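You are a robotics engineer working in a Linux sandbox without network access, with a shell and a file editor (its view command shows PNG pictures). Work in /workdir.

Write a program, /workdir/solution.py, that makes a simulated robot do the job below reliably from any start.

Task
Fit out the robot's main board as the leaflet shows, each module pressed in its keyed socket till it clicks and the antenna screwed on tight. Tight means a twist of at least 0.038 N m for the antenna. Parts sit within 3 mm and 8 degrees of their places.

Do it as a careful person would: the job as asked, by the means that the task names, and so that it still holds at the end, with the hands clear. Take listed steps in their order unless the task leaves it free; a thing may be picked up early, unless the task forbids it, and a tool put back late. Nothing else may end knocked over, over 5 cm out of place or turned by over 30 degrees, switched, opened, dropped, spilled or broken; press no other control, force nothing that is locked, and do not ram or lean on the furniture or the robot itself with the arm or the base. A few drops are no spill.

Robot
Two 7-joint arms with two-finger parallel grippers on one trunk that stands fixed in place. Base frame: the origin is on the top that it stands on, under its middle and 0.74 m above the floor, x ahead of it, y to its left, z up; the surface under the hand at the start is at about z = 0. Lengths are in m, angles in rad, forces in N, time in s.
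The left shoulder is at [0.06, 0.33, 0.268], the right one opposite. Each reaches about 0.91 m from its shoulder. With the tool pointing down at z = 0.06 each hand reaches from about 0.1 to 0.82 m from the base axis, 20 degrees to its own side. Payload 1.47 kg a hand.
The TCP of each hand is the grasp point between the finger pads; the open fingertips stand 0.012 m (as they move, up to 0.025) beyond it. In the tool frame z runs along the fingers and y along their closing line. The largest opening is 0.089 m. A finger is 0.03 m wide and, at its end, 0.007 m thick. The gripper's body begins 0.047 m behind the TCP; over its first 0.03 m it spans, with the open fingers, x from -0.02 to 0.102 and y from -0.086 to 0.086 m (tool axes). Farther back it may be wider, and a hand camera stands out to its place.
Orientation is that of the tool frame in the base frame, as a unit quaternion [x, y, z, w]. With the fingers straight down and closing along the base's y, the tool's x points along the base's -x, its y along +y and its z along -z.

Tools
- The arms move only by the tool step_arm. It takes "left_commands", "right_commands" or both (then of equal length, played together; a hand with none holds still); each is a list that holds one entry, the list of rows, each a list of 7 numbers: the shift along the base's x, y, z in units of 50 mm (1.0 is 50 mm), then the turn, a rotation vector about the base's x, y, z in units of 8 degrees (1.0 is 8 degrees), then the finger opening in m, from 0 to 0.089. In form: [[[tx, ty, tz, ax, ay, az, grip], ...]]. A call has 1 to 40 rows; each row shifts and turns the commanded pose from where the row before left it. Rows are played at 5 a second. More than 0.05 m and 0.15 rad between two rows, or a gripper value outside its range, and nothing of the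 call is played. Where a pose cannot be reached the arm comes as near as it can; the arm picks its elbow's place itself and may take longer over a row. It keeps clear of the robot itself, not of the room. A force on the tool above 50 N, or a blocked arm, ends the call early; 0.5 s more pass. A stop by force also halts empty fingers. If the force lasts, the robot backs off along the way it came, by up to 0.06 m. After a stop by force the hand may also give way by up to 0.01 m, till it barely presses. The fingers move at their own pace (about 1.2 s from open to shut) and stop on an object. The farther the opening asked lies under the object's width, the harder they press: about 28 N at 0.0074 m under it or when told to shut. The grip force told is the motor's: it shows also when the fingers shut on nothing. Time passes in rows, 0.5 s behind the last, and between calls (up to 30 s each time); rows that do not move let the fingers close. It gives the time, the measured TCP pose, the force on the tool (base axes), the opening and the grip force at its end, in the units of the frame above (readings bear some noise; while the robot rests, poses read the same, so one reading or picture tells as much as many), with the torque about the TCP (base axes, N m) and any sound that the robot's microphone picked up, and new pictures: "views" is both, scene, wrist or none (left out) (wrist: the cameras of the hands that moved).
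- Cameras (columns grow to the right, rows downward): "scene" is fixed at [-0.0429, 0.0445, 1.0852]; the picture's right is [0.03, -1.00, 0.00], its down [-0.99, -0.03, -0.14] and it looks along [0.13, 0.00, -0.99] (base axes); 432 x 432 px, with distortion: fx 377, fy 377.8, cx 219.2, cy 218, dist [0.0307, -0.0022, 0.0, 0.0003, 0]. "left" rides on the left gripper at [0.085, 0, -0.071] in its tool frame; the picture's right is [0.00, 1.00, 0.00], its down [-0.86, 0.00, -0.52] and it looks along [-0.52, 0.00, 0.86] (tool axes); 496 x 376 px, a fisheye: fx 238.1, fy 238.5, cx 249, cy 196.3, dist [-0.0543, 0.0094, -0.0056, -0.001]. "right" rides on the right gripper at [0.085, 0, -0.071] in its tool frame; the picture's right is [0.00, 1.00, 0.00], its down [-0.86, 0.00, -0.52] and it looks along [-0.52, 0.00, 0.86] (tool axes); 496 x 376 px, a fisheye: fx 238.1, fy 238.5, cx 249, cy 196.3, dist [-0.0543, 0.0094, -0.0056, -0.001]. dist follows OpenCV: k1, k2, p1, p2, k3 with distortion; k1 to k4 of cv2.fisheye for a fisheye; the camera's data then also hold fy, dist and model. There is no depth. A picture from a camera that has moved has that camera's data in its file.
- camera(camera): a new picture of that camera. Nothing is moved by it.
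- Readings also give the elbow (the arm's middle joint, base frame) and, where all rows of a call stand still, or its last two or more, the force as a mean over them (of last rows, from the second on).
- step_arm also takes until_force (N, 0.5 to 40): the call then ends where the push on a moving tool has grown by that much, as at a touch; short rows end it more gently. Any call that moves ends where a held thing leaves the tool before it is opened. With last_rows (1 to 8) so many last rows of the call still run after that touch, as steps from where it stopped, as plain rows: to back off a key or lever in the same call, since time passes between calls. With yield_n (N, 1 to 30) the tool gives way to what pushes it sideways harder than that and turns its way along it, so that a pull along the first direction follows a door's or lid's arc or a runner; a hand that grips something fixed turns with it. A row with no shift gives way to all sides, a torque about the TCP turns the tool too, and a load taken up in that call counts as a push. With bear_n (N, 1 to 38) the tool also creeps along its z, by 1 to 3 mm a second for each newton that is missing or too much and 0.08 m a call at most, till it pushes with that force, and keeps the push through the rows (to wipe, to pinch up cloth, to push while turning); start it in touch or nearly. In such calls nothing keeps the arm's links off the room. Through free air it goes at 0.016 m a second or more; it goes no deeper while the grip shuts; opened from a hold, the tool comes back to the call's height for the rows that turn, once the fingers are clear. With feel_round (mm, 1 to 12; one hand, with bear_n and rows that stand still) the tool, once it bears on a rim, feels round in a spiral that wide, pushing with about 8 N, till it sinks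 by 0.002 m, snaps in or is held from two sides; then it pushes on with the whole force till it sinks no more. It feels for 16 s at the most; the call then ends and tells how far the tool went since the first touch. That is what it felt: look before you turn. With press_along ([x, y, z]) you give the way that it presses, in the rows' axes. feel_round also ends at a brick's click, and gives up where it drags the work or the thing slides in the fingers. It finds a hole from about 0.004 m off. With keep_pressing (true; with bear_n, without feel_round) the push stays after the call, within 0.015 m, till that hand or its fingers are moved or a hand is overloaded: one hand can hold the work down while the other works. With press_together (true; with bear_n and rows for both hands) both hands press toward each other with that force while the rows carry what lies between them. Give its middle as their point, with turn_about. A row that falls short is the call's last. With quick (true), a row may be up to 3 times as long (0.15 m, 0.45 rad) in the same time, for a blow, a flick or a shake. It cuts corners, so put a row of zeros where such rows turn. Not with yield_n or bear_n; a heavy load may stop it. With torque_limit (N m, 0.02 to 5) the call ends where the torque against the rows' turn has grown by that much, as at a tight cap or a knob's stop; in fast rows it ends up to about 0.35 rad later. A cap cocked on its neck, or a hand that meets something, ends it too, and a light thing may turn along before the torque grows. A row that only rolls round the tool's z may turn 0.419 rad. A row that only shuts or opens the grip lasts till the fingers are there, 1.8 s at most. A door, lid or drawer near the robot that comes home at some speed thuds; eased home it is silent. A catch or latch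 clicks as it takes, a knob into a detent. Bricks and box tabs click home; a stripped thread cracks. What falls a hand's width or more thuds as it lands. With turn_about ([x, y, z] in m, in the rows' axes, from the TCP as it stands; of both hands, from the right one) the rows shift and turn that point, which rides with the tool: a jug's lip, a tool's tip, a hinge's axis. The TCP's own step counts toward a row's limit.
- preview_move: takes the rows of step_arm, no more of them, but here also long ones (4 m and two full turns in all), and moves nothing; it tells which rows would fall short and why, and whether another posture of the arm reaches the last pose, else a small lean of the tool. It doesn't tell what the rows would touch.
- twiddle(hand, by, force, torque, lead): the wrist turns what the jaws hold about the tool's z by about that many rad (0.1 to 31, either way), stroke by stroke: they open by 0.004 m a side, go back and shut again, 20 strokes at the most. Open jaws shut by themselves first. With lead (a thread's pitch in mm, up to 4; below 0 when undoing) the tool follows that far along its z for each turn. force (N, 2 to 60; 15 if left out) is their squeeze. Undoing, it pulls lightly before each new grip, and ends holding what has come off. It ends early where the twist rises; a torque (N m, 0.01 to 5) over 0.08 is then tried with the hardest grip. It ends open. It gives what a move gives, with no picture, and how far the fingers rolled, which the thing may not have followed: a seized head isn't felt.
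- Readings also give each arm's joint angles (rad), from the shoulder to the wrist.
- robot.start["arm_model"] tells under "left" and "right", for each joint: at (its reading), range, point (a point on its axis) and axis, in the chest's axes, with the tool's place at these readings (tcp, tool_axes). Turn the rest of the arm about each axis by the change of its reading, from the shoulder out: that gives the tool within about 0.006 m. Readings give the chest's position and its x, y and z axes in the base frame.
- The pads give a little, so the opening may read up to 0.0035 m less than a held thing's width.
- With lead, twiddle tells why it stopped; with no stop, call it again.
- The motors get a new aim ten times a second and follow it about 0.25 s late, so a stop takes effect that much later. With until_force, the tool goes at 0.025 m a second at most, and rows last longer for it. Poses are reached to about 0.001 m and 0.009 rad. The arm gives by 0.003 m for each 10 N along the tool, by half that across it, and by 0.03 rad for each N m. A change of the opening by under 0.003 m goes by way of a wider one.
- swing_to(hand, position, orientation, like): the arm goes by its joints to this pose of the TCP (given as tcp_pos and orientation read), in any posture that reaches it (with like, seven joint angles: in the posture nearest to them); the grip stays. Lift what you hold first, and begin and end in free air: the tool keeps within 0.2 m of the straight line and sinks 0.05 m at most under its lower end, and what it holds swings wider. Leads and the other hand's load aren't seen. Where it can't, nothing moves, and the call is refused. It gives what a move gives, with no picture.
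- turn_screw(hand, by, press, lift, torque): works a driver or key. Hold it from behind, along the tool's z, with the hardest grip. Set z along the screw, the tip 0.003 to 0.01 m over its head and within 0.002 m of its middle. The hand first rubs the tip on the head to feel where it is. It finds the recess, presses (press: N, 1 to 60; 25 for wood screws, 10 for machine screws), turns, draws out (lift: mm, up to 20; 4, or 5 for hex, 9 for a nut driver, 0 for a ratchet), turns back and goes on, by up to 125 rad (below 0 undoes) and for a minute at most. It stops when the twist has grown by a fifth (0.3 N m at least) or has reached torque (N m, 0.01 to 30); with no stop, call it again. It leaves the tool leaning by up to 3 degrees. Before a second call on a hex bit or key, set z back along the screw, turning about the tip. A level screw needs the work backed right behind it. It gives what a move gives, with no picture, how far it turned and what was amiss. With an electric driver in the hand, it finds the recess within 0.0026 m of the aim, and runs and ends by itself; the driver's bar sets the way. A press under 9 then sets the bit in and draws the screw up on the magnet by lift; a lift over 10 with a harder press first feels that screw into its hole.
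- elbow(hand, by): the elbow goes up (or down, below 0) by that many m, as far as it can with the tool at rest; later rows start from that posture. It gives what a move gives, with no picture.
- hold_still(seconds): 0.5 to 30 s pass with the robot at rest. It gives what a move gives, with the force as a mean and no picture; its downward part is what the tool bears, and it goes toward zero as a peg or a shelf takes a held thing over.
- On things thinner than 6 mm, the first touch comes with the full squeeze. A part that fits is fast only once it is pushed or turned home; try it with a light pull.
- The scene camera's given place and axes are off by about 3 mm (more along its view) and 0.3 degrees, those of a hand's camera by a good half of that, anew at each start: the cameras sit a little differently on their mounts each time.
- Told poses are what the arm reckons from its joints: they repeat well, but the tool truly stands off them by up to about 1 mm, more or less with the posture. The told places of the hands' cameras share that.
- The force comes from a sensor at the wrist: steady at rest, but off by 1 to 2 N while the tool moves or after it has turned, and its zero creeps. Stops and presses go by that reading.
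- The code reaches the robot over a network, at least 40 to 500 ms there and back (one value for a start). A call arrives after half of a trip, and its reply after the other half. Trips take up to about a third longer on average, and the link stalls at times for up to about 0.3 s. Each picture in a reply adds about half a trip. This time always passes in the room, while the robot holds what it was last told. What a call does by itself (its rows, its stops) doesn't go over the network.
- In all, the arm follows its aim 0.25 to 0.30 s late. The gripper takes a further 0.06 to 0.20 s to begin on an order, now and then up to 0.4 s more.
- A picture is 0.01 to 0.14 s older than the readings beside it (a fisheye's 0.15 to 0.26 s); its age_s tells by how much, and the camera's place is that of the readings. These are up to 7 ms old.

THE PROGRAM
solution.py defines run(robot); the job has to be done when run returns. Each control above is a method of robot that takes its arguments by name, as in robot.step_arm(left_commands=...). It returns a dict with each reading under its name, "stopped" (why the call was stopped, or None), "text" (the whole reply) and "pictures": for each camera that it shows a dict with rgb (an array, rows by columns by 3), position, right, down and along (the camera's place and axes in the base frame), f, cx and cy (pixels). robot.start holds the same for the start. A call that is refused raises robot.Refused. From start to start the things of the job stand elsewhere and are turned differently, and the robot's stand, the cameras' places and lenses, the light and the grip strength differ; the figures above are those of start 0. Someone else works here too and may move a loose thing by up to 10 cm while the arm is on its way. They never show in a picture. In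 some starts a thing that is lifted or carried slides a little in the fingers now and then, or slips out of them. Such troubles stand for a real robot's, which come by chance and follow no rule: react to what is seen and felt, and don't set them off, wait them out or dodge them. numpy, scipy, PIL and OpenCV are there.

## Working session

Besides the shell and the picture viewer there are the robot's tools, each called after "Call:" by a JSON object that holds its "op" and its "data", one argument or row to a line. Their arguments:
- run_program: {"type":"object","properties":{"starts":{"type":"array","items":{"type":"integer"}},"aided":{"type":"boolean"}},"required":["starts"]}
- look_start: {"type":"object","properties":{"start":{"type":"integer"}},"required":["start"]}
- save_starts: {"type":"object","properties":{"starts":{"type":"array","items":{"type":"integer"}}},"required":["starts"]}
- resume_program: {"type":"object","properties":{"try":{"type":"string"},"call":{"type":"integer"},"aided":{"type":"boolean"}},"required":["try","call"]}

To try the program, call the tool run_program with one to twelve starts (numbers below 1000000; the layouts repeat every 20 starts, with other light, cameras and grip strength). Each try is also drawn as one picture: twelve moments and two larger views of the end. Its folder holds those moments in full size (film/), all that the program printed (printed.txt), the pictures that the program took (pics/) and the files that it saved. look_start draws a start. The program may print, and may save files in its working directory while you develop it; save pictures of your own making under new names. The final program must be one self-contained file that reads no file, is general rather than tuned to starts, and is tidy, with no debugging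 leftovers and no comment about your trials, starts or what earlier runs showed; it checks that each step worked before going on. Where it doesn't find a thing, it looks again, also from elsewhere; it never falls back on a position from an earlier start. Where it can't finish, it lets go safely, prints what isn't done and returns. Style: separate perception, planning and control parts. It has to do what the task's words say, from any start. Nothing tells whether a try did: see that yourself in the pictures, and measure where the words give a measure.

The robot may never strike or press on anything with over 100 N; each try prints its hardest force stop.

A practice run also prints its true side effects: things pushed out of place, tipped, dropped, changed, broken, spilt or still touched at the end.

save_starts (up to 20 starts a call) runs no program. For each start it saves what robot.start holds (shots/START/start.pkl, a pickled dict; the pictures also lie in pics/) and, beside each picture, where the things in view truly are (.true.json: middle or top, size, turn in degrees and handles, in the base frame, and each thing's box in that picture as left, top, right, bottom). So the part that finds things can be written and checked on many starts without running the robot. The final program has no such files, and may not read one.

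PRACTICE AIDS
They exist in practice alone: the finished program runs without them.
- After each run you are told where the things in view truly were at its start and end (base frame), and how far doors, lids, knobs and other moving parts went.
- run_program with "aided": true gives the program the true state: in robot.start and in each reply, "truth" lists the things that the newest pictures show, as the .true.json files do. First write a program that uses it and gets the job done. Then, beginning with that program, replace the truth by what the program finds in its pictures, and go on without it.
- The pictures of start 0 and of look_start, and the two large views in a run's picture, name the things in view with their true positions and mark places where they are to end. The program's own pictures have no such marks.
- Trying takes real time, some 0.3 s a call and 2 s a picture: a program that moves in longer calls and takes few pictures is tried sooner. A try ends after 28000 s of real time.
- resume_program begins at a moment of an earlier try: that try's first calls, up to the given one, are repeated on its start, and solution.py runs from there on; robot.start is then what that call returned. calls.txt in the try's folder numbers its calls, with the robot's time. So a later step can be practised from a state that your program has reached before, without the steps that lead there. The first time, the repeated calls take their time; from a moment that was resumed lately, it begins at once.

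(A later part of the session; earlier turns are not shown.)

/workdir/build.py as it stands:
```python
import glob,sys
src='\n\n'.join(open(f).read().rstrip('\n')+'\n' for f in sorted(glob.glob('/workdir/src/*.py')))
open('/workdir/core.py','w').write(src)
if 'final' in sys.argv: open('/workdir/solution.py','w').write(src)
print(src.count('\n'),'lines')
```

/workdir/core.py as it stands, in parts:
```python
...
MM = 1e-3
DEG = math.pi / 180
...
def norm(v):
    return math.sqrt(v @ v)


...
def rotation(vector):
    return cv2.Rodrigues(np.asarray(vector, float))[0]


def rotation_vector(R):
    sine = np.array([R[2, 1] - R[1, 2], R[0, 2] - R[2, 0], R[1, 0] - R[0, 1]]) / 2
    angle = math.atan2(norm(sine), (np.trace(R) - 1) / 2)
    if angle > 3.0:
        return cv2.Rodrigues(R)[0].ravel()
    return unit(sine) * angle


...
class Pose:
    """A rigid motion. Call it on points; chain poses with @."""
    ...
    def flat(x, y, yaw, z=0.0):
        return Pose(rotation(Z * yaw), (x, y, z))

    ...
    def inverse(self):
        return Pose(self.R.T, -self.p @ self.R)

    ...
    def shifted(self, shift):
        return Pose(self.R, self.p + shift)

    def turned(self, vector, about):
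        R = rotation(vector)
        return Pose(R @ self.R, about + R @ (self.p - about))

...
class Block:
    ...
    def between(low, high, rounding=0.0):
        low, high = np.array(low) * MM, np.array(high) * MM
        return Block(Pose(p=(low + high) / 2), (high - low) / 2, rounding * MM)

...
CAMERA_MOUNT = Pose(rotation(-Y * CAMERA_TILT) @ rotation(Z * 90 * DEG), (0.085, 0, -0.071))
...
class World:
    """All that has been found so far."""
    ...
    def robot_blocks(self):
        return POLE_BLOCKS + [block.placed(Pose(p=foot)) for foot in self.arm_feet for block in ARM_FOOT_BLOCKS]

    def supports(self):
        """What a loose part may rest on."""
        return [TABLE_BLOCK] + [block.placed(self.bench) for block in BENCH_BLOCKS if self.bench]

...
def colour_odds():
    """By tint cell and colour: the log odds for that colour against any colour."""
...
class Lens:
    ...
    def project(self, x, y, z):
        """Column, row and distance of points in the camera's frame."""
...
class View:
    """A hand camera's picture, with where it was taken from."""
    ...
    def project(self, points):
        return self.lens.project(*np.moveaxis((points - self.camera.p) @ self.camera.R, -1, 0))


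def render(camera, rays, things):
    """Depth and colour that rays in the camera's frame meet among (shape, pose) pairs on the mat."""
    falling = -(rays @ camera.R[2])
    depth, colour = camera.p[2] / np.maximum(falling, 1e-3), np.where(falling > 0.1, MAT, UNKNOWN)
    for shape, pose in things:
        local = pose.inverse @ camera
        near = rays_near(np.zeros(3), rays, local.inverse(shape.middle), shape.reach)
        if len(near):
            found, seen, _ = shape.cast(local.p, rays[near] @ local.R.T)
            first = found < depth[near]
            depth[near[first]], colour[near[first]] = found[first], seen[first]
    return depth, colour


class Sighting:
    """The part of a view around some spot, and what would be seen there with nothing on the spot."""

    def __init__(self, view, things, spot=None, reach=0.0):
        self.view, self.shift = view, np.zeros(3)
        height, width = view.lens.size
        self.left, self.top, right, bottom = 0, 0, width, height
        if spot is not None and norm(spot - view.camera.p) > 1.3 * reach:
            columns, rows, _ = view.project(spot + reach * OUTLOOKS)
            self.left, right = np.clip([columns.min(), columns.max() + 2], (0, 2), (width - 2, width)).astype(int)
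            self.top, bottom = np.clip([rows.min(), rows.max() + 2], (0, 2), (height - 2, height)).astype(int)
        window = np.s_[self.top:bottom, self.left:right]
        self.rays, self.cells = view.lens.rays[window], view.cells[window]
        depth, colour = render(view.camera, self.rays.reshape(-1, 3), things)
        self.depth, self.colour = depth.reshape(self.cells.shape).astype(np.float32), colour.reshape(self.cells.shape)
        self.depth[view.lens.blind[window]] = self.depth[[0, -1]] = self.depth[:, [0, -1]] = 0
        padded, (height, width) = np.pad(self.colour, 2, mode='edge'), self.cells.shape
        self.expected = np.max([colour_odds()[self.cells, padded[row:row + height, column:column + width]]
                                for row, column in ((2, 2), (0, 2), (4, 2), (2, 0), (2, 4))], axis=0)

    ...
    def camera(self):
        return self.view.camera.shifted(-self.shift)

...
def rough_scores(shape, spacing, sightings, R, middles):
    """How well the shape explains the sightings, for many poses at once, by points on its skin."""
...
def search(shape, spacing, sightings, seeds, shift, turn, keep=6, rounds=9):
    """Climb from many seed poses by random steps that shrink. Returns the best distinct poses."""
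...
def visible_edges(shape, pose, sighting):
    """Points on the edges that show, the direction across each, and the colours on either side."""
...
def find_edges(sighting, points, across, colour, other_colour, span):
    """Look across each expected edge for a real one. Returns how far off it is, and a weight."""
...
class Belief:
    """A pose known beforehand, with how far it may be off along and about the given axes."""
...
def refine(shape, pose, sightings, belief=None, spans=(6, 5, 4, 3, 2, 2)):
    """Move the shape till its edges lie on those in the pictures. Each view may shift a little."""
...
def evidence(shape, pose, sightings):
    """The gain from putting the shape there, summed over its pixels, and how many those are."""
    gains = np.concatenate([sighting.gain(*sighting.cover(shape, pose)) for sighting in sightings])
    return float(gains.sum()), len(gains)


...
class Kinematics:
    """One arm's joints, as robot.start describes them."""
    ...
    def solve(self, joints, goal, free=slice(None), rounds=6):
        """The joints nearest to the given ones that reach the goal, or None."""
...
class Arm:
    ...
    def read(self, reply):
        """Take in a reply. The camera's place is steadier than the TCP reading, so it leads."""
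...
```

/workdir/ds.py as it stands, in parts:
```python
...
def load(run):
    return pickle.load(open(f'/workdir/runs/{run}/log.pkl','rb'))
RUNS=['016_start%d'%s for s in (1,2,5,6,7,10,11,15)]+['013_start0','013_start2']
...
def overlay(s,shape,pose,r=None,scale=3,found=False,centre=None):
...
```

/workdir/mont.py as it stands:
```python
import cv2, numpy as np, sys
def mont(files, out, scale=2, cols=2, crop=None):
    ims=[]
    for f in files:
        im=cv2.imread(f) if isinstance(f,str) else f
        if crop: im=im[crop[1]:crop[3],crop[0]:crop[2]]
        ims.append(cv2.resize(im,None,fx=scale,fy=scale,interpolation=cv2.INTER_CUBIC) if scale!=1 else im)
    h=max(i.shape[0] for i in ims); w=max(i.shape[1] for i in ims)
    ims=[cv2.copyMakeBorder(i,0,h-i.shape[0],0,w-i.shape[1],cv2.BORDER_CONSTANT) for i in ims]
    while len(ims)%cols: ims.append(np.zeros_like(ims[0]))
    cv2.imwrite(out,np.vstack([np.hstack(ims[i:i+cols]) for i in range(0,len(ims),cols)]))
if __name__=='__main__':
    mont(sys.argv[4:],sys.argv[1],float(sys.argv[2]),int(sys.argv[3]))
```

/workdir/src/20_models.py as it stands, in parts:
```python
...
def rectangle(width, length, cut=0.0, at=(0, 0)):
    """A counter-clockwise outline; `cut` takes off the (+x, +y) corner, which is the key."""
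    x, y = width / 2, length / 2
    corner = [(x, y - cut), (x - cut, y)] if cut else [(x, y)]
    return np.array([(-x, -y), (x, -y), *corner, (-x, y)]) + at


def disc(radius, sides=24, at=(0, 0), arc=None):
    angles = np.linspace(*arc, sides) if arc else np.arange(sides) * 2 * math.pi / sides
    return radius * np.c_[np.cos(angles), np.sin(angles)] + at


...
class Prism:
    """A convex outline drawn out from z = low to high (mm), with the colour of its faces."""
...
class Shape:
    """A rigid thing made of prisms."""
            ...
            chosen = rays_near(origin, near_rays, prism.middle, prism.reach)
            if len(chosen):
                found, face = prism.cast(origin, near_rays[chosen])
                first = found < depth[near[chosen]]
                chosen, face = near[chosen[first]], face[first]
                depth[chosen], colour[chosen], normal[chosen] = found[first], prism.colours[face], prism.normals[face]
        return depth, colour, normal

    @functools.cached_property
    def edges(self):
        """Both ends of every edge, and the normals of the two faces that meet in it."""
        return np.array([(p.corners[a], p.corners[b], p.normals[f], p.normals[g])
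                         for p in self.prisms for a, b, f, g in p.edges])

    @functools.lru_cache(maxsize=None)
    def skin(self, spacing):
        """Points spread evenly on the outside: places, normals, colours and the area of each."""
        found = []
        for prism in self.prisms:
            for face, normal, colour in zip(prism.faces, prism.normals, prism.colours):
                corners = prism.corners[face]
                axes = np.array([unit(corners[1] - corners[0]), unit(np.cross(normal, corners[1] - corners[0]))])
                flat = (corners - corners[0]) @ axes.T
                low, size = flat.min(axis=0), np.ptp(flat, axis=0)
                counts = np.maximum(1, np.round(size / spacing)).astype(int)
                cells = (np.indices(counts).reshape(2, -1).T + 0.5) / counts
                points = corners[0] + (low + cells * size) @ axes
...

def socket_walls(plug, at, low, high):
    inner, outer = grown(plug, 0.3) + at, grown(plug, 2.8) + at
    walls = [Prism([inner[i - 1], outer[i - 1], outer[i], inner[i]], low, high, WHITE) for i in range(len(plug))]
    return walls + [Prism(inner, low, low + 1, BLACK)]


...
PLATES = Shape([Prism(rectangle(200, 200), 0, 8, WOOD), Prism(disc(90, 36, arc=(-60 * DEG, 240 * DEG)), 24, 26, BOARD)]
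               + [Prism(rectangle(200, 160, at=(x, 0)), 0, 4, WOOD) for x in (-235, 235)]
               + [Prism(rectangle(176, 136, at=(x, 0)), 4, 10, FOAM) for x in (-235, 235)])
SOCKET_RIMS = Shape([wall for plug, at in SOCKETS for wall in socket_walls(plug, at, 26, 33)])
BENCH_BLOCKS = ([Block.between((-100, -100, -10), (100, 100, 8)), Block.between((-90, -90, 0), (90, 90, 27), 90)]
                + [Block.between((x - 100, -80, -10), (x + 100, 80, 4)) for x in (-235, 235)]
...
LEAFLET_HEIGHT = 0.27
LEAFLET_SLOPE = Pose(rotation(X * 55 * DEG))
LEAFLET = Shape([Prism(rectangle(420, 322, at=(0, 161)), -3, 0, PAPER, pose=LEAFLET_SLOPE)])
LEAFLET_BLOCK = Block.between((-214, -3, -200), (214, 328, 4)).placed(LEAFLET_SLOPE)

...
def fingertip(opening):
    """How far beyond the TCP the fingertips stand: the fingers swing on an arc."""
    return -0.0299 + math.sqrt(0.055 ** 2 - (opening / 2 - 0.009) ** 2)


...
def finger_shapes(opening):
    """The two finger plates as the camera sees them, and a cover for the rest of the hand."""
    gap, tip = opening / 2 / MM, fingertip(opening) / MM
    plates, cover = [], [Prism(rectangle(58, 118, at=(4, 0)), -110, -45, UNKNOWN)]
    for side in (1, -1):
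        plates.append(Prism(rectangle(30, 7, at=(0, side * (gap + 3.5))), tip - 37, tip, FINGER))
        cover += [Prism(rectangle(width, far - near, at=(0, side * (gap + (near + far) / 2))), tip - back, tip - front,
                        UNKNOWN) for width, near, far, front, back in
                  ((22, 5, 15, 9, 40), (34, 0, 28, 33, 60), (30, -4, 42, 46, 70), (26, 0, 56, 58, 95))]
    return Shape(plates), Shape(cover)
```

View /workdir/v/a.png

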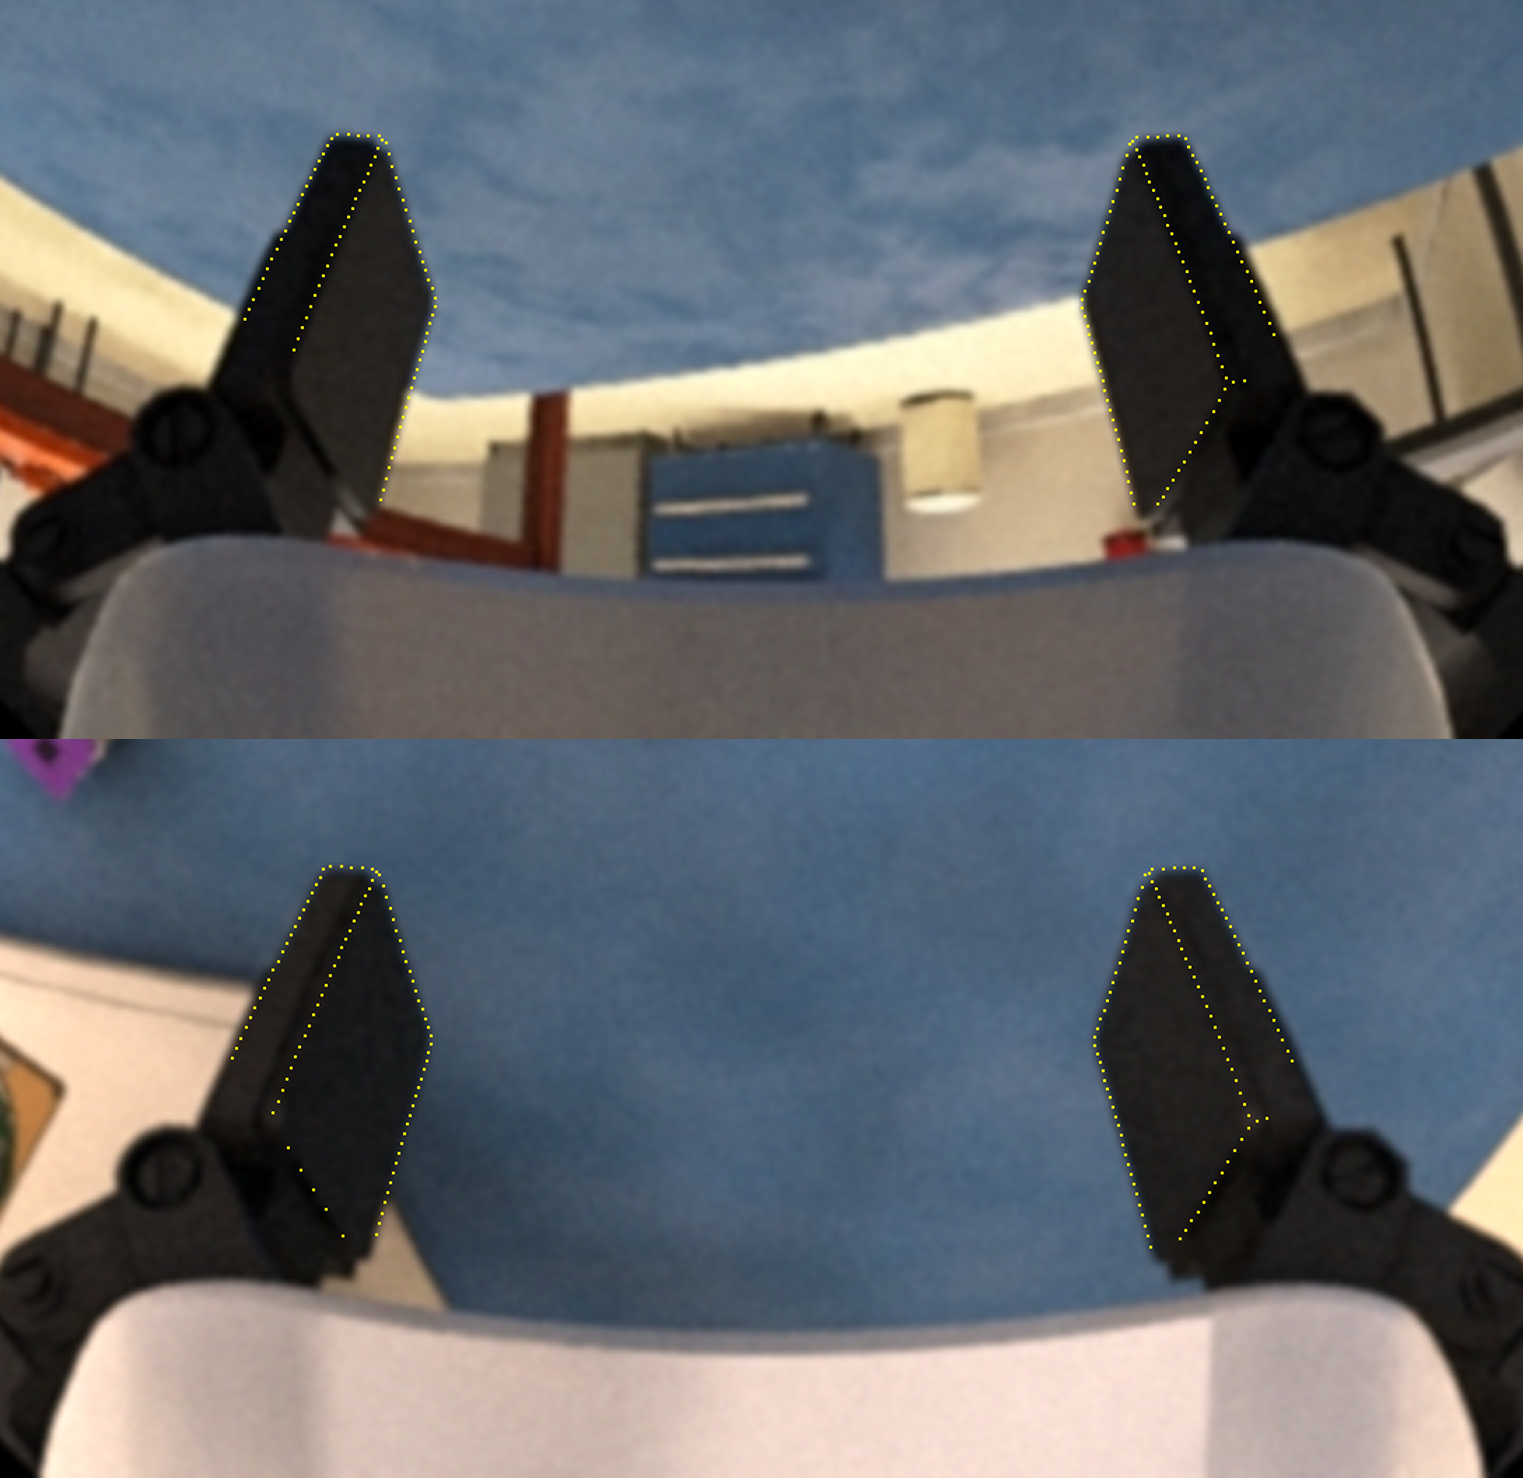

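```bash
cd /workdir; python3 - <<'EOF'
s=open('src/20_models.py').read()
s=s.replace('''LEAFLET_BLOCK =''','''LEAFLET_ON_MAT = Shape(LEAFLET.prisms + [Prism(rectangle(660, 60, at=(0, -34)), -1, 0, MAT)]
                       + [Prism(rectangle(115, 140, at=(x, 66)), -1, 0, MAT) for x in (-272, 272)])
LEAFLET_BLOCK =''')
s=s.replace('''BENCH_BLOCKS = (''','''BENCH = Shape(PLATES.prisms + SOCKET_RIMS.prisms)
BENCH_BLOCKS = (''')
s=s.replace('''def socket_walls(''','''def shape_of(blocks):
    """Blocks as something to see, of no known colour."""
    return Shape([Prism(disc(b.half[0] / MM * 1.03, 12) if b.rounding else rectangle(*2 * b.half[:2] / MM),
                        -b.half[2] / MM, b.half[2] / MM, UNKNOWN, pose=b.pose) for b in blocks])


def socket_walls(''')
open('src/20_models.py','w').write(s)
s=open('src/25_world.py').read()
s=s.replace('''    def supports(self):''','''    @functools.cached_property
    def robot_shape(self):
        return shape_of(self.robot_blocks())

    def things(self, without=()):
        """Everything known that a camera may see, as (shape, pose) pairs."""
        fixed = [(self.robot_shape, Pose()), (BENCH, self.bench), (LEAFLET, self.leaflet)]
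        parts = [(part.kind.shape, part.pose) for part in self.parts if part not in without]
        return [(shape, pose) for shape, pose in fixed + parts if pose]

    def supports(self):''')
open('src/25_world.py','w').write(s)
s=open('src/30_camera.py').read()
s=s.replace("def render(camera, rays, things):","def render(camera, rays, things, ground):").replace("np.where(falling > 0.1, MAT, UNKNOWN)","np.where(falling > 0.1, ground, UNKNOWN)")
s=s.replace("among (shape, pose) pairs on the mat","among (shape, pose) pairs on the ground")
s=s.replace("spot=None, reach=0.0):","spot=None, reach=0.0, ground=MAT):").replace("self.rays.reshape(-1, 3), things)","self.rays.reshape(-1, 3), things, ground)")
open('src/30_camera.py','w').write(s)
EOF
cat > src/34_finding.py <<'EOF'
# ======================================================================================
# Perception: finding the things
# ======================================================================================

MAP_STEP = 4 * MM
MAP = np.stack(np.meshgrid(np.arange(-0.16, 0.8, MAP_STEP), np.arange(-0.8, 0.8, MAP_STEP), 0, indexing='ij'), -1)[:, :, 0]
LEVEL = dict(shift=(0.02, 0.02, 0.3 * MM), turn=(0.1 * DEG, 0.1 * DEG, 10 * DEG))


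def mount_error(view):
    """How far the camera truly sits from its told place, in the tool frame, judged by the fingers."""
    (plates, _), cover = view.hand
    sighting = Sighting(view, [cover], view.tool.p, 0.06, ground=UNKNOWN)
    places = [view.tool(shift) for shift in itertools.product(np.arange(-6, 6.1, 1.5) * MM, repeat=3)]
    scores = rough_scores(plates, 3 * MM, [sighting], np.array([view.tool.R] * len(places)),
                          places + view.tool.R @ plates.middle)
    pose = Pose(view.tool.R, places[np.argmax(scores)])
    pose = refine(plates, pose, [sighting], Belief(view.tool, (4 * MM,) * 3, (0.1 * DEG,) * 3))
    return (view.tool.p - pose.p - sighting.shift) @ view.tool.R


def votes(sightings, pictures, height):
    """Lay one value per pixel of each sighting on the map, at a height, and average over them."""
    total, weight = 0.0, 0.0
    for sighting, picture in zip(sightings, pictures):
        columns, rows, distance = sighting.view.project(MAP + height * Z)
        pixels = sighting.pixels(columns, rows)
        seen = (distance < sighting.depth.take(pixels) + 0.02) / distance ** 2
        total, weight = total + seen * picture.take(pixels), weight + seen
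    return total / (weight + 1.0)


def blurred(values, radius):
    return cv2.GaussianBlur(values, (0, 0), radius / MAP_STEP)


def peaks(values, apart, count):
    """The places of the highest summits on the map, with their heights."""
    cells = np.flatnonzero(values == ndimage.maximum_filter(values, round(2 * apart / MAP_STEP) + 1))
    cells = cells[np.argsort(-values.take(cells))[:count]]
    return list(zip(MAP.reshape(-1, 3)[cells], values.take(cells)))


def find_bench(world, views):
    """The bench's pose, or None where the views do not show it well."""
    sightings = [Sighting(view, world.things() + view.hand) for view in views]
    green = votes(sightings, [colour_odds()[sighting.cells, BOARD] for sighting in sightings], 0.026)
    seeds = [Pose.flat(*place[:2], yaw * DEG) for place, _ in peaks(blurred(np.maximum(green, 0), 0.04), 0.1, 3)
             for yaw in range(0, 180, 15)]
    pose = search(PLATES, 20 * MM, sightings, seeds, (0.012, 0.012, 0), (0, 0, 5 * DEG), keep=1, rounds=5)[0]
    poses = [refine(BENCH, guess, sightings, Belief(guess, **LEVEL)) for guess in (pose, pose @ Pose.flat(0, 0, math.pi))]
    gain, area, pose = max((evidence(SOCKET_RIMS, pose, sightings) + (pose,) for pose in poses), key=lambda fit: fit[0])
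    return pose if area > 800 and gain > 2 * area else None


def find_leaflet(world, views):
    """The leaflet's pose, or None. It stands on the mat, somewhere ahead, and faces the robot."""
    sightings = [Sighting(view, world.things() + view.hand, ground=UNKNOWN) for view in views]
    seeds = [Pose.flat(x, y, math.atan2(y, x) + (yaw - 90) * DEG) for x in np.arange(0.2, 0.8, 0.08)
             for y in np.arange(-0.5, 0.51, 0.1) for yaw in (-30, 0, 30)]
    pose = search(LEAFLET_ON_MAT, 35 * MM, sightings, seeds, (0.03, 0.03, 0), (0, 0, 10 * DEG), keep=1)[0]
    pose = refine(LEAFLET, pose, sightings, Belief(pose, **LEVEL), spans=(12, 9, 6, 4, 3))
    gain, area = evidence(LEAFLET_ON_MAT, pose, sightings)
    return pose if area > 20000 and gain > 0.6 * area else None
EOF
python3 build.py
cat >> ds.py <<'EOF'
def world_of(D):
    from core import World,Kinematics,Pose
    st=D['start']; ch=Pose(np.array(st['chest axes']).T,st['chest position'])
    return World([Kinematics(st['arm_model'][a],ch).foot for a in ('left','right')])
def calibrated(D):
    from core import View,mount_error
    E={a:np.median([mount_error(View(l['pic'],l['width'])) for l in [l for l in D['log'] if l['arm']==a][:5]],axis=0) for a in ('left','right')}
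    for l in D['log']: l['view']=View(l['pic'],l['width'],E[l['arm']])
    return E
EOF
cat > t2.py <<'EOF'
from ds import *
from core import *
import time,core
np.set_printoptions(precision=2,suppress=True,linewidth=220)
ims=[]
for ri,r in enumerate(RUNS[:8]):
    D=load(r); W=world_of(D); t=time.time(); E=calibrated(D); t1=time.time()
    vs=[l['view'] for l in D['log'] if l['tag'] in('rise','high')]
    W.bench=find_bench(W,vs); t2=time.time()
    W.leaflet=find_leaflet(W,vs); t3=time.time()
    a=[t for t in D['truth'] if t['name']=='antenna'][0]; lf=[t for t in D['truth'] if t['name']=='leaflet'][0]
    P=Pose.flat(lf['centre'][0],lf['centre'][1],lf['yaw']*DEG)@Pose(p=(0,-0.0965,0))
    print(r,E['left']/MM,E['right']/MM,'t %.1f %.1f %.1f'%(t1-t,t2-t1,t3-t2))
    if W.bench: 
        ss=[Sighting(v,[(W.robot_shape,Pose())]+v.hand) for v in vs]
        print('  bench',(W.bench.p-np.array([a['centre'][0]+.028,a['centre'][1]+.299,0]))/MM,W.bench.yaw/DEG,evidence(SOCKET_RIMS,W.bench,ss))
    if W.leaflet: 
        L=W.leaflet; W.leaflet=None; ss=[Sighting(v,W.things()+v.hand,ground=UNKNOWN) for v in vs]
        print('  leaf',(P.inverse@L).p/MM,(P.inverse@L).yaw/DEG,evidence(LEAFLET_ON_MAT,L,ss))
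        if ri in (1,5):
            ims.append(overlay(ss[3],LEAFLET,L,scale=2)); v=vs[3]; ims.append(overlay(Sighting(v,v.hand),BENCH,W.bench,scale=2))
mont(ims,'v/a.png',1,2)
EOF
time python3 t2.py
```

```text
1396 lines
016_start1 [-0.17  0.43  0.43] [ 2.74  1.44 -2.77] t 1.0 2.4 1.9
  bench [-0.08 -0.43 -1.14] -89.98158258335398 (25674.58984375, 7151)
  leaf [3.7  0.05 0.38] -0.3526045428593544 (296346.5, 175739)
016_start2 [-3.78  2.77  3.39] [-2.16 -1.43  1.3 ] t 0.4 2.2 2.0
  bench [ 1.61  0.04 -0.77] -90.07209552463864 (18986.447265625, 5487)
  leaf [-7.62  2.25  0.06] -0.46386646171631457 (292993.5, 192694)
016_start5 [-1.28 -0.82  1.96] [-0.32 -1.31  1.44] t 0.5 1.9 1.5
  bench [ 0.26 -0.98 -0.83] -89.94009835719909 (16392.552734375, 4731)
  leaf [-3.3   1.06  0.2 ] 0.15595981136125076 (316367.25, 193180)
016_start6 [-3.07  1.74  5.32] [-0.86  1.14  1.58] t 0.4 2.3 1.9
  bench [-0.75 -1.59 -0.71] -90.14951885026568 (27202.7421875, 7816)
  leaf [2.08 0.48 0.65] -0.42846383690657414 (263730.5, 148246)
016_start7 [-1.68 -1.11  3.61] [ 1.77 -0.47  2.46] t 0.4 2.6 2.0
  bench [ 2.64 -0.22 -0.97] -89.79994852396264 (25583.3046875, 7462)
  leaf [3.4  4.01 0.24] -0.3234908314178731 (279841.375, 174135)
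016_start10 [-0.56  0.34  0.55] [ 0.63  0.07 -0.02] t 1.0 2.7 2.0
  bench [ 0.8  -0.53 -0.82] -90.00025078150817 (19848.41015625, 5520)
  leaf [-2.35  1.55  0.7 ] 0.20045768921379092 (333334.75, 212218)
016_start11 [-1.    0.08  3.47] [-2.29  0.02  4.14] t 0.6 2.6 1.9
  bench [ 1.05  0.11 -1.03] -89.78114227418621 (25754.625, 7394)
  leaf [-1.08  1.19  0.67] 0.10974738686430734 (241174.125, 141731)
016_start15 [-2.91 -1.09  3.61] [-0.16  0.75 -0.22] t 0.5 2.0 1.5
  bench [-0.32  0.12 -0.9 ] -89.8406482108565 (26040.51953125, 7120)
  leaf [-0.11  0.2   0.47] 0.48276196680723704 (363962.3125, 223047)
real	0m53.841s
user	0m49.345s
sys	0m4.370s
```

View /workdir/v/a.png

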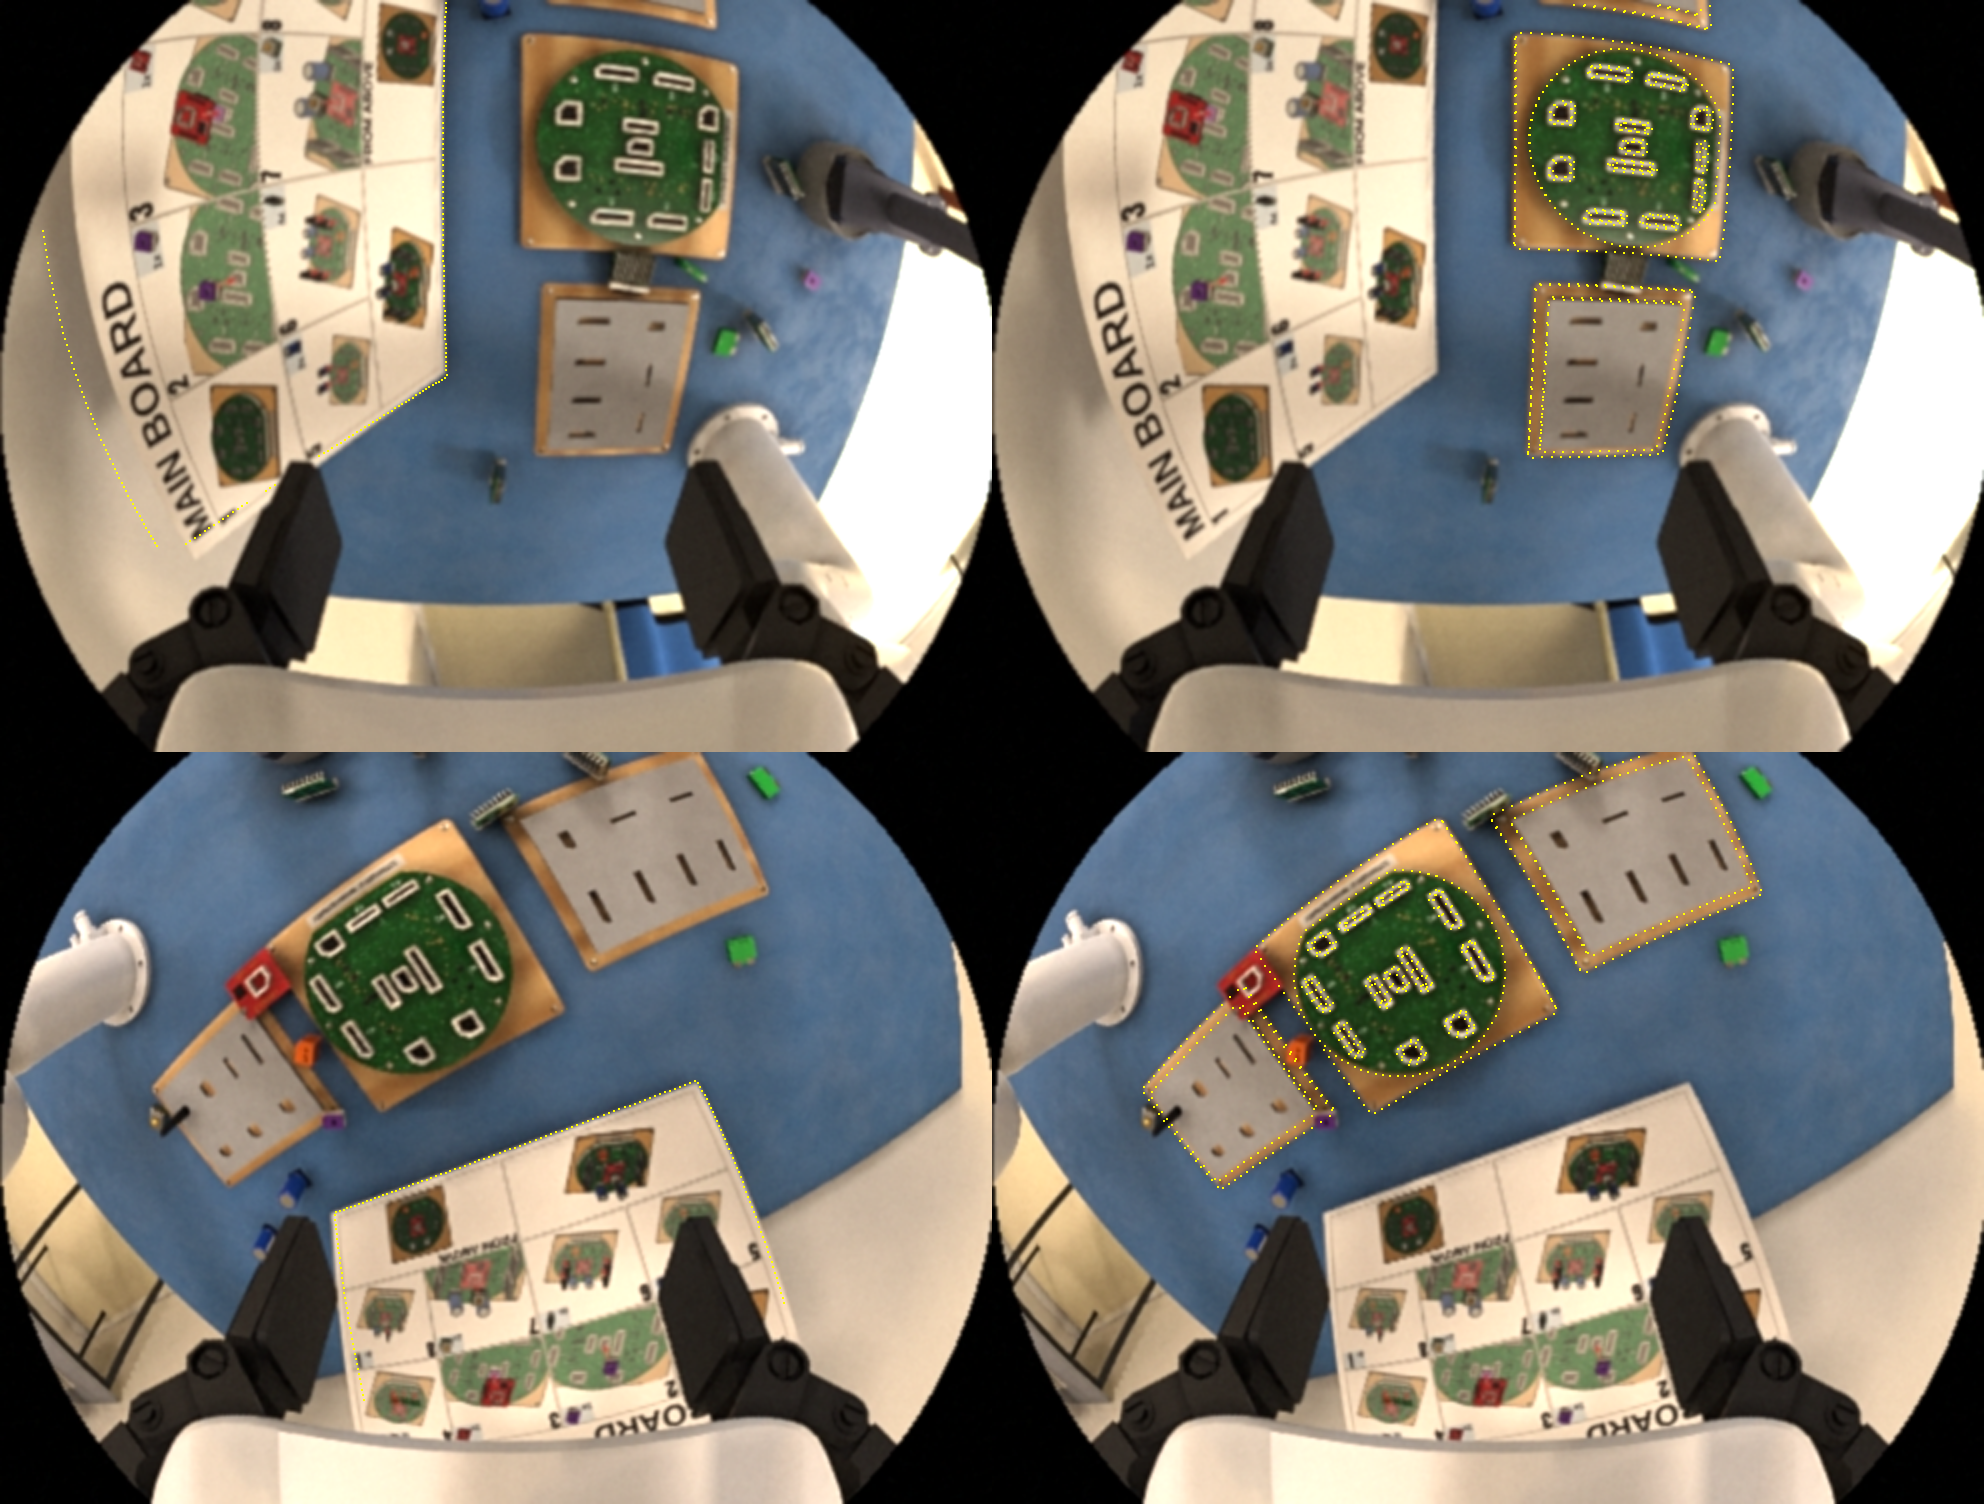

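```bash
cd /workdir; cat > t3.py <<'EOF'
from ds import *
from core import *
np.set_printoptions(precision=2,suppress=True,linewidth=220)
allr=[];out={}
for ri,r in enumerate(RUNS):
    D=load(r); W=world_of(D); E=calibrated(D)
    a=[t for t in D['truth'] if t['name']=='antenna'][0]; lf=[t for t in D['truth'] if t['name']=='leaflet'][0]
    B=Pose.flat(a['centre'][0]+.028,a['centre'][1]+.299,-90*DEG)
    P=Pose.flat(lf['centre'][0],lf['centre'][1],lf['yaw']*DEG)@Pose(p=(0,-0.0965,0))
    rows=[]
    for l in D['log']:
        v=l['view']
        if l['tag'] in('board','survey') and norm(v.camera.p-B.p)<0.36:
            s=Sighting(v,v.hand); p=refine(BENCH,B,[s],Belief(B,(5*MM,)*3,(0.4*DEG,)*3),spans=(5,4,3,2,2))
            d=p(np.array([0,0,.03]))+s.shift-B(np.array([0,0,.03]))
            rows.append(np.r_[d/MM,d@v.tool.R/MM,rotation_vector(p.R@B.R.T)/DEG]); allr.append(rows[-1])
            if l['tag']=='board': print('   board',l['arm'],rows[-1])
    print(r,len(rows),np.mean(rows,0),np.std(rows,0)[:6])
    if ri<8:
        vs=[l['view'] for l in D['log'] if l['tag'] in('rise','high')]
        ss=[Sighting(v,v.hand,ground=UNKNOWN) for v in vs]
        L2=Shape([Prism(rectangle(420, 297, at=(0, 148.5)), -1, 0, PAPER, pose=Pose(rotation(X*60*DEG)))])
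        p=refine(L2,P,ss,Belief(P,(20*MM,)*3,(8*DEG,)*3),spans=(14,10,6,4,3,2)); q=P.inverse@p
        print('   leaflet',q.p/MM,rotation_vector(q.R)/DEG,lf['size'],lf['centre'][2])
print(np.mean(allr,0),np.std(allr,0))
EOF
time python3 t3.py
```

```text
   board left [ 0.04  0.15 -1.94  0.04  0.15  1.94 -0.01  0.03  0.04]
   board left [-1.33  0.22 -2.22  0.5   0.23  2.54  0.05  0.01 -0.04]
016_start1 8 [-0.37 -0.08 -1.38  0.13  0.07  1.42  0.08  0.15 -0.02] [0.57 0.54 0.81 0.45 0.59 0.85]
   leaflet [ 0.94 -2.77  6.75] [-0.95  0.34 -0.01] [0.42, 0.193, 0.265] 0.133
   board right [ 0.13  0.03 -2.89  0.1  -0.09  2.89 -0.01 -0.2  -0.06]
   board right [-0.49  0.31 -1.9   0.11 -0.03  1.99  0.03  0.09  0.1 ]
016_start2 7 [ 0.02  0.26 -2.34 -0.18 -0.39  2.41  0.12 -0.07 -0.02] [1.04 0.51 0.88 0.47 0.68 0.96]
   leaflet [0.67 1.59 6.3 ] [-0.29 -0.22 -0.21] [0.42, 0.193, 0.265] 0.133
   board left [ 0.4   0.28 -1.99 -0.41  0.28  1.99 -0.11  0.16 -0.  ]
   board left [-1.26 -0.34 -2.3   0.4  -0.34  2.59 -0.06  0.04 -0.  ]
016_start5 6 [-0.16  0.13 -1.72 -0.15  0.12  1.77  0.1   0.   -0.06] [0.63 0.3  0.59 0.29 0.42 0.65]
   leaflet [ 0.05 -0.82  8.29] [-0.89 -0.05 -0.27] [0.42, 0.193, 0.265] 0.133
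   board left [ 1.48  0.17 -1.44 -1.36 -0.59  1.45 -0.18  0.16 -0.07]
   board left [ 2.25  0.84 -1.17 -1.83 -0.39  1.9  -0.14  0.16 -0.11]
016_start6 10 [ 1.11 -0.6  -1.45 -0.97 -0.75  1.53 -0.07  0.18 -0.15] [0.78 0.86 0.61 0.89 0.64 0.62]
   leaflet [ 1.77 -1.13  3.73] [-0.19 -0.18 -0.47] [0.42, 0.193, 0.265] 0.133
   board left [ 2.38  1.91 -1.8  -2.85 -1.09  1.8   0.03 -0.16  0.23]
   board left [ 2.23  2.47 -0.91 -2.74 -0.7   1.97 -0.07 -0.24  0.12]
016_start7 8 [ 2.26  1.06 -1.5  -2.44 -0.59  1.63  0.03 -0.08  0.25] [0.65 0.88 1.05 0.63 0.6  1.03]
   leaflet [-0.47  2.59  3.29] [0.49 0.16 0.26] [0.42, 0.193, 0.265] 0.133
   board left [ 1.57  0.05 -1.82 -1.57  0.04  1.82 -0.07  0.22  0.03]
   board left [-0.31  0.07 -2.43 -0.54  0.07  2.38  0.09  0.05  0.  ]
016_start10 8 [ 0.64 -0.03 -1.61 -0.78  0.05  1.64  0.06  0.16 -0.01] [0.62 0.43 0.68 0.46 0.32 0.66]
   leaflet [-0.11  0.41  7.02] [-0.65  0.2   0.11] [0.42, 0.193, 0.265] 0.133
   board left [ 1.07  2.23 -2.41 -2.47  0.18  2.4   0.08 -0.08  0.21]
   board left [ 1.73  2.77 -1.21 -2.64 -0.12  2.26  0.06 -0.15  0.06]
016_start11 8 [ 1.21  1.58 -1.68 -1.92  0.37  1.81  0.1  -0.03  0.18] [0.52 0.84 0.8  0.72 0.35 0.8 ]
   leaflet [-0.85 -0.21  3.58] [-0.15  0.27  0.4 ] [0.42, 0.193, 0.265] 0.133
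   board right [-0.71  0.11 -2.92  0.66 -0.24  2.93 -0.04  0.04  0.07]
   board right [-1.53  0.24 -2.81  0.4  -0.57  3.14  0.03 -0.08  0.13]
016_start15 6 [-0.75 -0.4  -2.47  0.17 -0.69  2.53  0.13  0.13  0.05] [0.49 0.54 0.77 0.49 0.43 0.8 ]
   leaflet [-0.1  -1.95  7.84] [-1.12  0.14  0.58] [0.42, 0.193, 0.265] 0.133
   board right [-0.54  0.63 -2.24  0.54  0.63  2.24 -0.02  0.27  0.1 ]
   board right [ 0.46  0.52 -1.99  0.24  0.51  2.03  0.1   0.01  0.15]
013_start0 9 [-0.39  0.73 -2.12  0.09  0.68  2.12  0.09  0.13  0.12] [0.41 0.49 0.85 0.57 0.51 0.85]
   board right [ 0.75  0.51 -3.42 -0.51 -0.75  3.42 -0.02 -0.05 -0.14]
   board right [ 0.72  1.35 -2.61 -0.37 -0.73  2.91  0.1  -0.09 -0.2 ]
013_start2 7 [ 0.82  0.65 -2.64 -0.65 -0.77  2.69  0.04 -0.13 -0.18] [0.62 0.41 1.03 0.36 0.52 1.03]
[ 0.49  0.33 -1.86 -0.71 -0.18  1.92  0.06  0.05  0.02] [1.1  0.91 0.92 1.03 0.73 0.93 0.14 0.22 0.16]
real	0m19.548s
user	0m19.165s
sys	0m0.360s
```

```bash
cd /workdir; cat > t4.py <<'EOF'
from ds import *
from core import *
np.set_printoptions(precision=2,suppress=True,linewidth=220)
res=[]
for ri,r in enumerate(RUNS):
    D=load(r); W=world_of(D); E=calibrated(D)
    a=[t for t in D['truth'] if t['name']=='antenna'][0]
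    B0=B=Pose.flat(a['centre'][0]+.028,a['centre'][1]+.299,-90*DEG)
    arm=max(('left','right'),key=lambda a:sum(l['arm']==a for l in D['log']))
    L=[l for l in D['log'] if l['arm']==arm and l['tag'] not in('rise','high')]
    S=[Sighting(View(l['pic'],l['width']),l['view'].hand) for l in L]
    told=[s.view.camera for s in S]
    m=np.r_[E[arm]*0.5,0,0,0]; sh=np.zeros((len(S),6))
    for span in (8,6,4,3,2,2):
        n=12+6*len(S); H=np.zeros((n,n)); g=np.zeros(n)
        pri=np.r_[[10*MM]*3,[0.05*DEG]*2,1*DEG,[5*MM]*3,[.5*DEG]*3,np.tile([.4*MM]*3+[.05*DEG]*3,len(S))]
        cur=np.r_[B.p-B0.p,rotation_vector(B.R@B0.R.T),m,sh.ravel()]
        H+=np.diag(pri**-2.); g-=cur*pri**-2.
        for i,(s,c) in enumerate(zip(S,told)):
            T=s.view.tool.R
            s.view.camera=Pose(rotation(T@m[3:]+sh[i,3:])@c.R,c.p+T@m[:3]+sh[i,:3])
            P,A,c1,c2=visible_edges(BENCH,B,s)
            k=np.linalg.norm(P-c.p,axis=1)<0.3; P,A,c1,c2=P[k],A[k],c1[k],c2[k]
            if len(P)<10: continue
            o,w=find_edges(s,P,A,c1,c2,span); px=o*238/np.linalg.norm(P-c.p,axis=1); w=w/(1+(px/(0.3*span))**2)/2
            cr=np.cross(P-s.view.camera.p,A)
            J=np.c_[A,np.cross(P-B.p,A),-A@T,-cr@T,-A,-cr]; u=np.r_[:12,12+6*i:18+6*i]
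            H[np.ix_(u,u)]+=J.T@(J*w[:,None]); g[u]+=J.T@(w*o)
        d=np.linalg.solve(H,g); B=B.turned(d[3:6],B.p).shifted(d[:3]); m+=d[6:12]; sh+=d[12:].reshape(-1,6)
    C=np.sqrt(np.diag(np.linalg.inv(H)))
    # finger place as seen by the bundle-adjusted camera
    tip=np.array([0,0,0.0]); arm_vec=tip-CAMERA_MOUNT.p
    eq=m[:3]+np.cross(m[3:],arm_vec)
    print(r,arm,'bench',(B.p-B0.p)/MM,'%.2f'%(B.yaw/DEG),'mount',m[:3]/MM,m[3:]/DEG,'+-',C[6:9]/MM,'eq',eq/MM,'fingers',E[arm]/MM,'diff',(E[arm]-eq)/MM,'view sd',sh.std(0)[:3]/MM)
    res.append((E[arm]-eq)/MM)
print(np.mean(res,0),np.std(res,0))
EOF
time python3 t4.py
```

```text
016_start1 left bench [-0.76 -0.12  1.92] -89.95 mount [ 1.07  0.26 -3.21] [ 0.05 -0.09 -0.08] +- [0.17 0.16 0.43] eq [ 0.95  0.3  -3.35] fingers [-0.17  0.43  0.43] diff [-1.12  0.13  3.79] view sd [0.33 0.29 0.17]
016_start2 right bench [ 0.56 -0.47 -0.46] -89.99 mount [-0.96 -1.53 -0.65] [-0.1  -0.04 -0.1 ] +- [0.2  0.2  0.47] eq [-1.02 -1.26 -0.72] fingers [-2.16 -1.43  1.3 ] diff [-1.15 -0.18  2.02] view sd [0.28 0.19 0.23]
016_start5 left bench [-0.94 -0.21  0.96] -90.01 mount [-0.27 -0.92 -1.09] [-0.04  0.1   0.  ] +- [0.15 0.15 0.44] eq [-0.15 -0.87 -0.95] fingers [-1.28 -0.82  1.96] diff [-1.13  0.05  2.91] view sd [0.3  0.23 0.22]
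016_start6 left bench [ 0.67 -0.63 -0.45] -90.01 mount [-1.57  1.66  4.87] [-0.01 -0.24 -0.2 ] +- [0.15 0.14 0.38] eq [-1.87  1.97  4.52] fingers [-3.07  1.74  5.32] diff [-1.21 -0.23  0.8 ] view sd [0.34 0.29 0.23]
016_start7 left bench [ 1.41  0.99 -0.58] -89.89 mount [-0.32 -0.77  2.7 ] [-0.09 -0.01  0.15] +- [0.15 0.12 0.47] eq [-0.33 -0.89  2.69] fingers [-1.68 -1.11  3.61] diff [-1.35 -0.22  0.92] view sd [0.37 0.24 0.25]
016_start10 left bench [-0.03  0.05 -0.7 ] -89.98 mount [ 0.32  0.49 -0.55] [ 0.06 -0.02 -0.1 ] +- [0.17 0.15 0.46] eq [ 0.3   0.56 -0.57] fingers [-0.56  0.34  0.55] diff [-0.86 -0.22  1.12] view sd [0.33 0.2  0.28]
016_start11 left bench [ 0.31  1.35 -0.05] -89.84 mount [-0.03  0.58  2.05] [0.   0.06 0.07] +- [0.16 0.15 0.49] eq [0.05 0.47 2.14] fingers [-1.    0.08  3.47] diff [-1.05 -0.39  1.33] view sd [0.29 0.28 0.2 ]
016_start15 right bench [-1.14  0.11  0.18] -89.84 mount [ 0.85  0.55 -2.45] [-0.12 -0.06 -0.13] +- [0.15 0.13 0.41] eq [ 0.78  0.89 -2.53] fingers [-0.16  0.75 -0.22] diff [-0.93 -0.14  2.31] view sd [0.33 0.29 0.26]
013_start0 right bench [-0.92  0.14 -0.8 ] -90.02 mount [ 0.23  0.71 -0.04] [ 0.24 -0.11  0.09] +- [0.2  0.18 0.53] eq [ 0.1   0.28 -0.2 ] fingers [-0.89  0.4   1.18] diff [-0.99  0.13  1.38] view sd [0.25 0.26 0.25]
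013_start2 right bench [ 0.52 -0.21 -0.08] -90.04 mount [-1.88 -1.78 -1.47] [-0.18  0.19 -0.15] +- [0.21 0.22 0.64] eq [-1.65 -1.34 -1.19] fingers [-2.15 -1.41  1.3 ] diff [-0.5  -0.07  2.48] view sd [0.21 0.34 0.3 ]
[-1.03 -0.11  1.91] [0.22 0.16 0.92]
real	1m5.431s
user	1m4.407s
sys	0m0.834s
```

```bash
cd /workdir; python3 - <<'EOF'
s=open('src/20_models.py').read()
s=s.replace("LEAFLET_SLOPE = Pose(rotation(X * 55 * DEG))","LEAFLET_SLOPE = Pose(rotation(X * 59.5 * DEG), (0, 0, 0.006))")
s=s.replace("rectangle(420, 322, at=(0, 161)), -3, 0","rectangle(420, 297, at=(0, 148.5)), -1, 0")
s=s.replace("Block.between((-214, -3, -200), (214, 328, 4))","Block.between((-215, -15, -200), (215, 305, 5))")
s=s.replace("rectangle(660, 60, at=(0, -34))","rectangle(660, 60, at=(0, -38))")
s=s.replace("gap, tip = opening / 2 / MM, fingertip(opening) / MM\n    plates","gap, tip = opening / 2 / MM + 0.8, fingertip(opening) / MM - 1.1\n    plates")
open('src/20_models.py','w').write(s)
EOF
python3 build.py; cat > t5.py <<'EOF'
from ds import *
from core import *
np.set_printoptions(precision=2,suppress=True,linewidth=220)
eq=np.array([[0.95,0.3,-3.35+1.92],[-1.02,-1.26,-0.72-.46],[-0.15,-0.87,-0.95+.96],[-1.87,1.97,4.52-.45],[-0.33,-0.89,2.69-.58],[0.3,0.56,-0.57-.7],[0.05,0.47,2.14-.05],[0.78,0.89,-2.53+.18],[0.1,0.28,-0.2-.8],[-1.65,-1.34,-1.19-.08]])
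d=[]
for ri,r in enumerate(RUNS):
    D=load(r); E=calibrated(D); arm=max(('left','right'),key=lambda a:sum(l['arm']==a for l in D['log']))
    d.append(E[arm]/MM-eq[ri])
print(np.array(d).T,np.mean(d,0),np.std(d,0))
EOF
python3 t5.py
```

```text
1396 lines
[[ 0.19  0.26  0.12  0.07  0.02  0.39  0.15  0.43  0.29  0.95]
 [ 0.15 -0.19  0.09 -0.22 -0.17 -0.21 -0.42 -0.12  0.08 -0.11]
 [-0.5   0.08 -0.67 -1.22 -1.   -0.35 -0.68 -0.39  0.05  0.03]] [ 0.29 -0.11 -0.46] [0.25 0.17 0.42]
```

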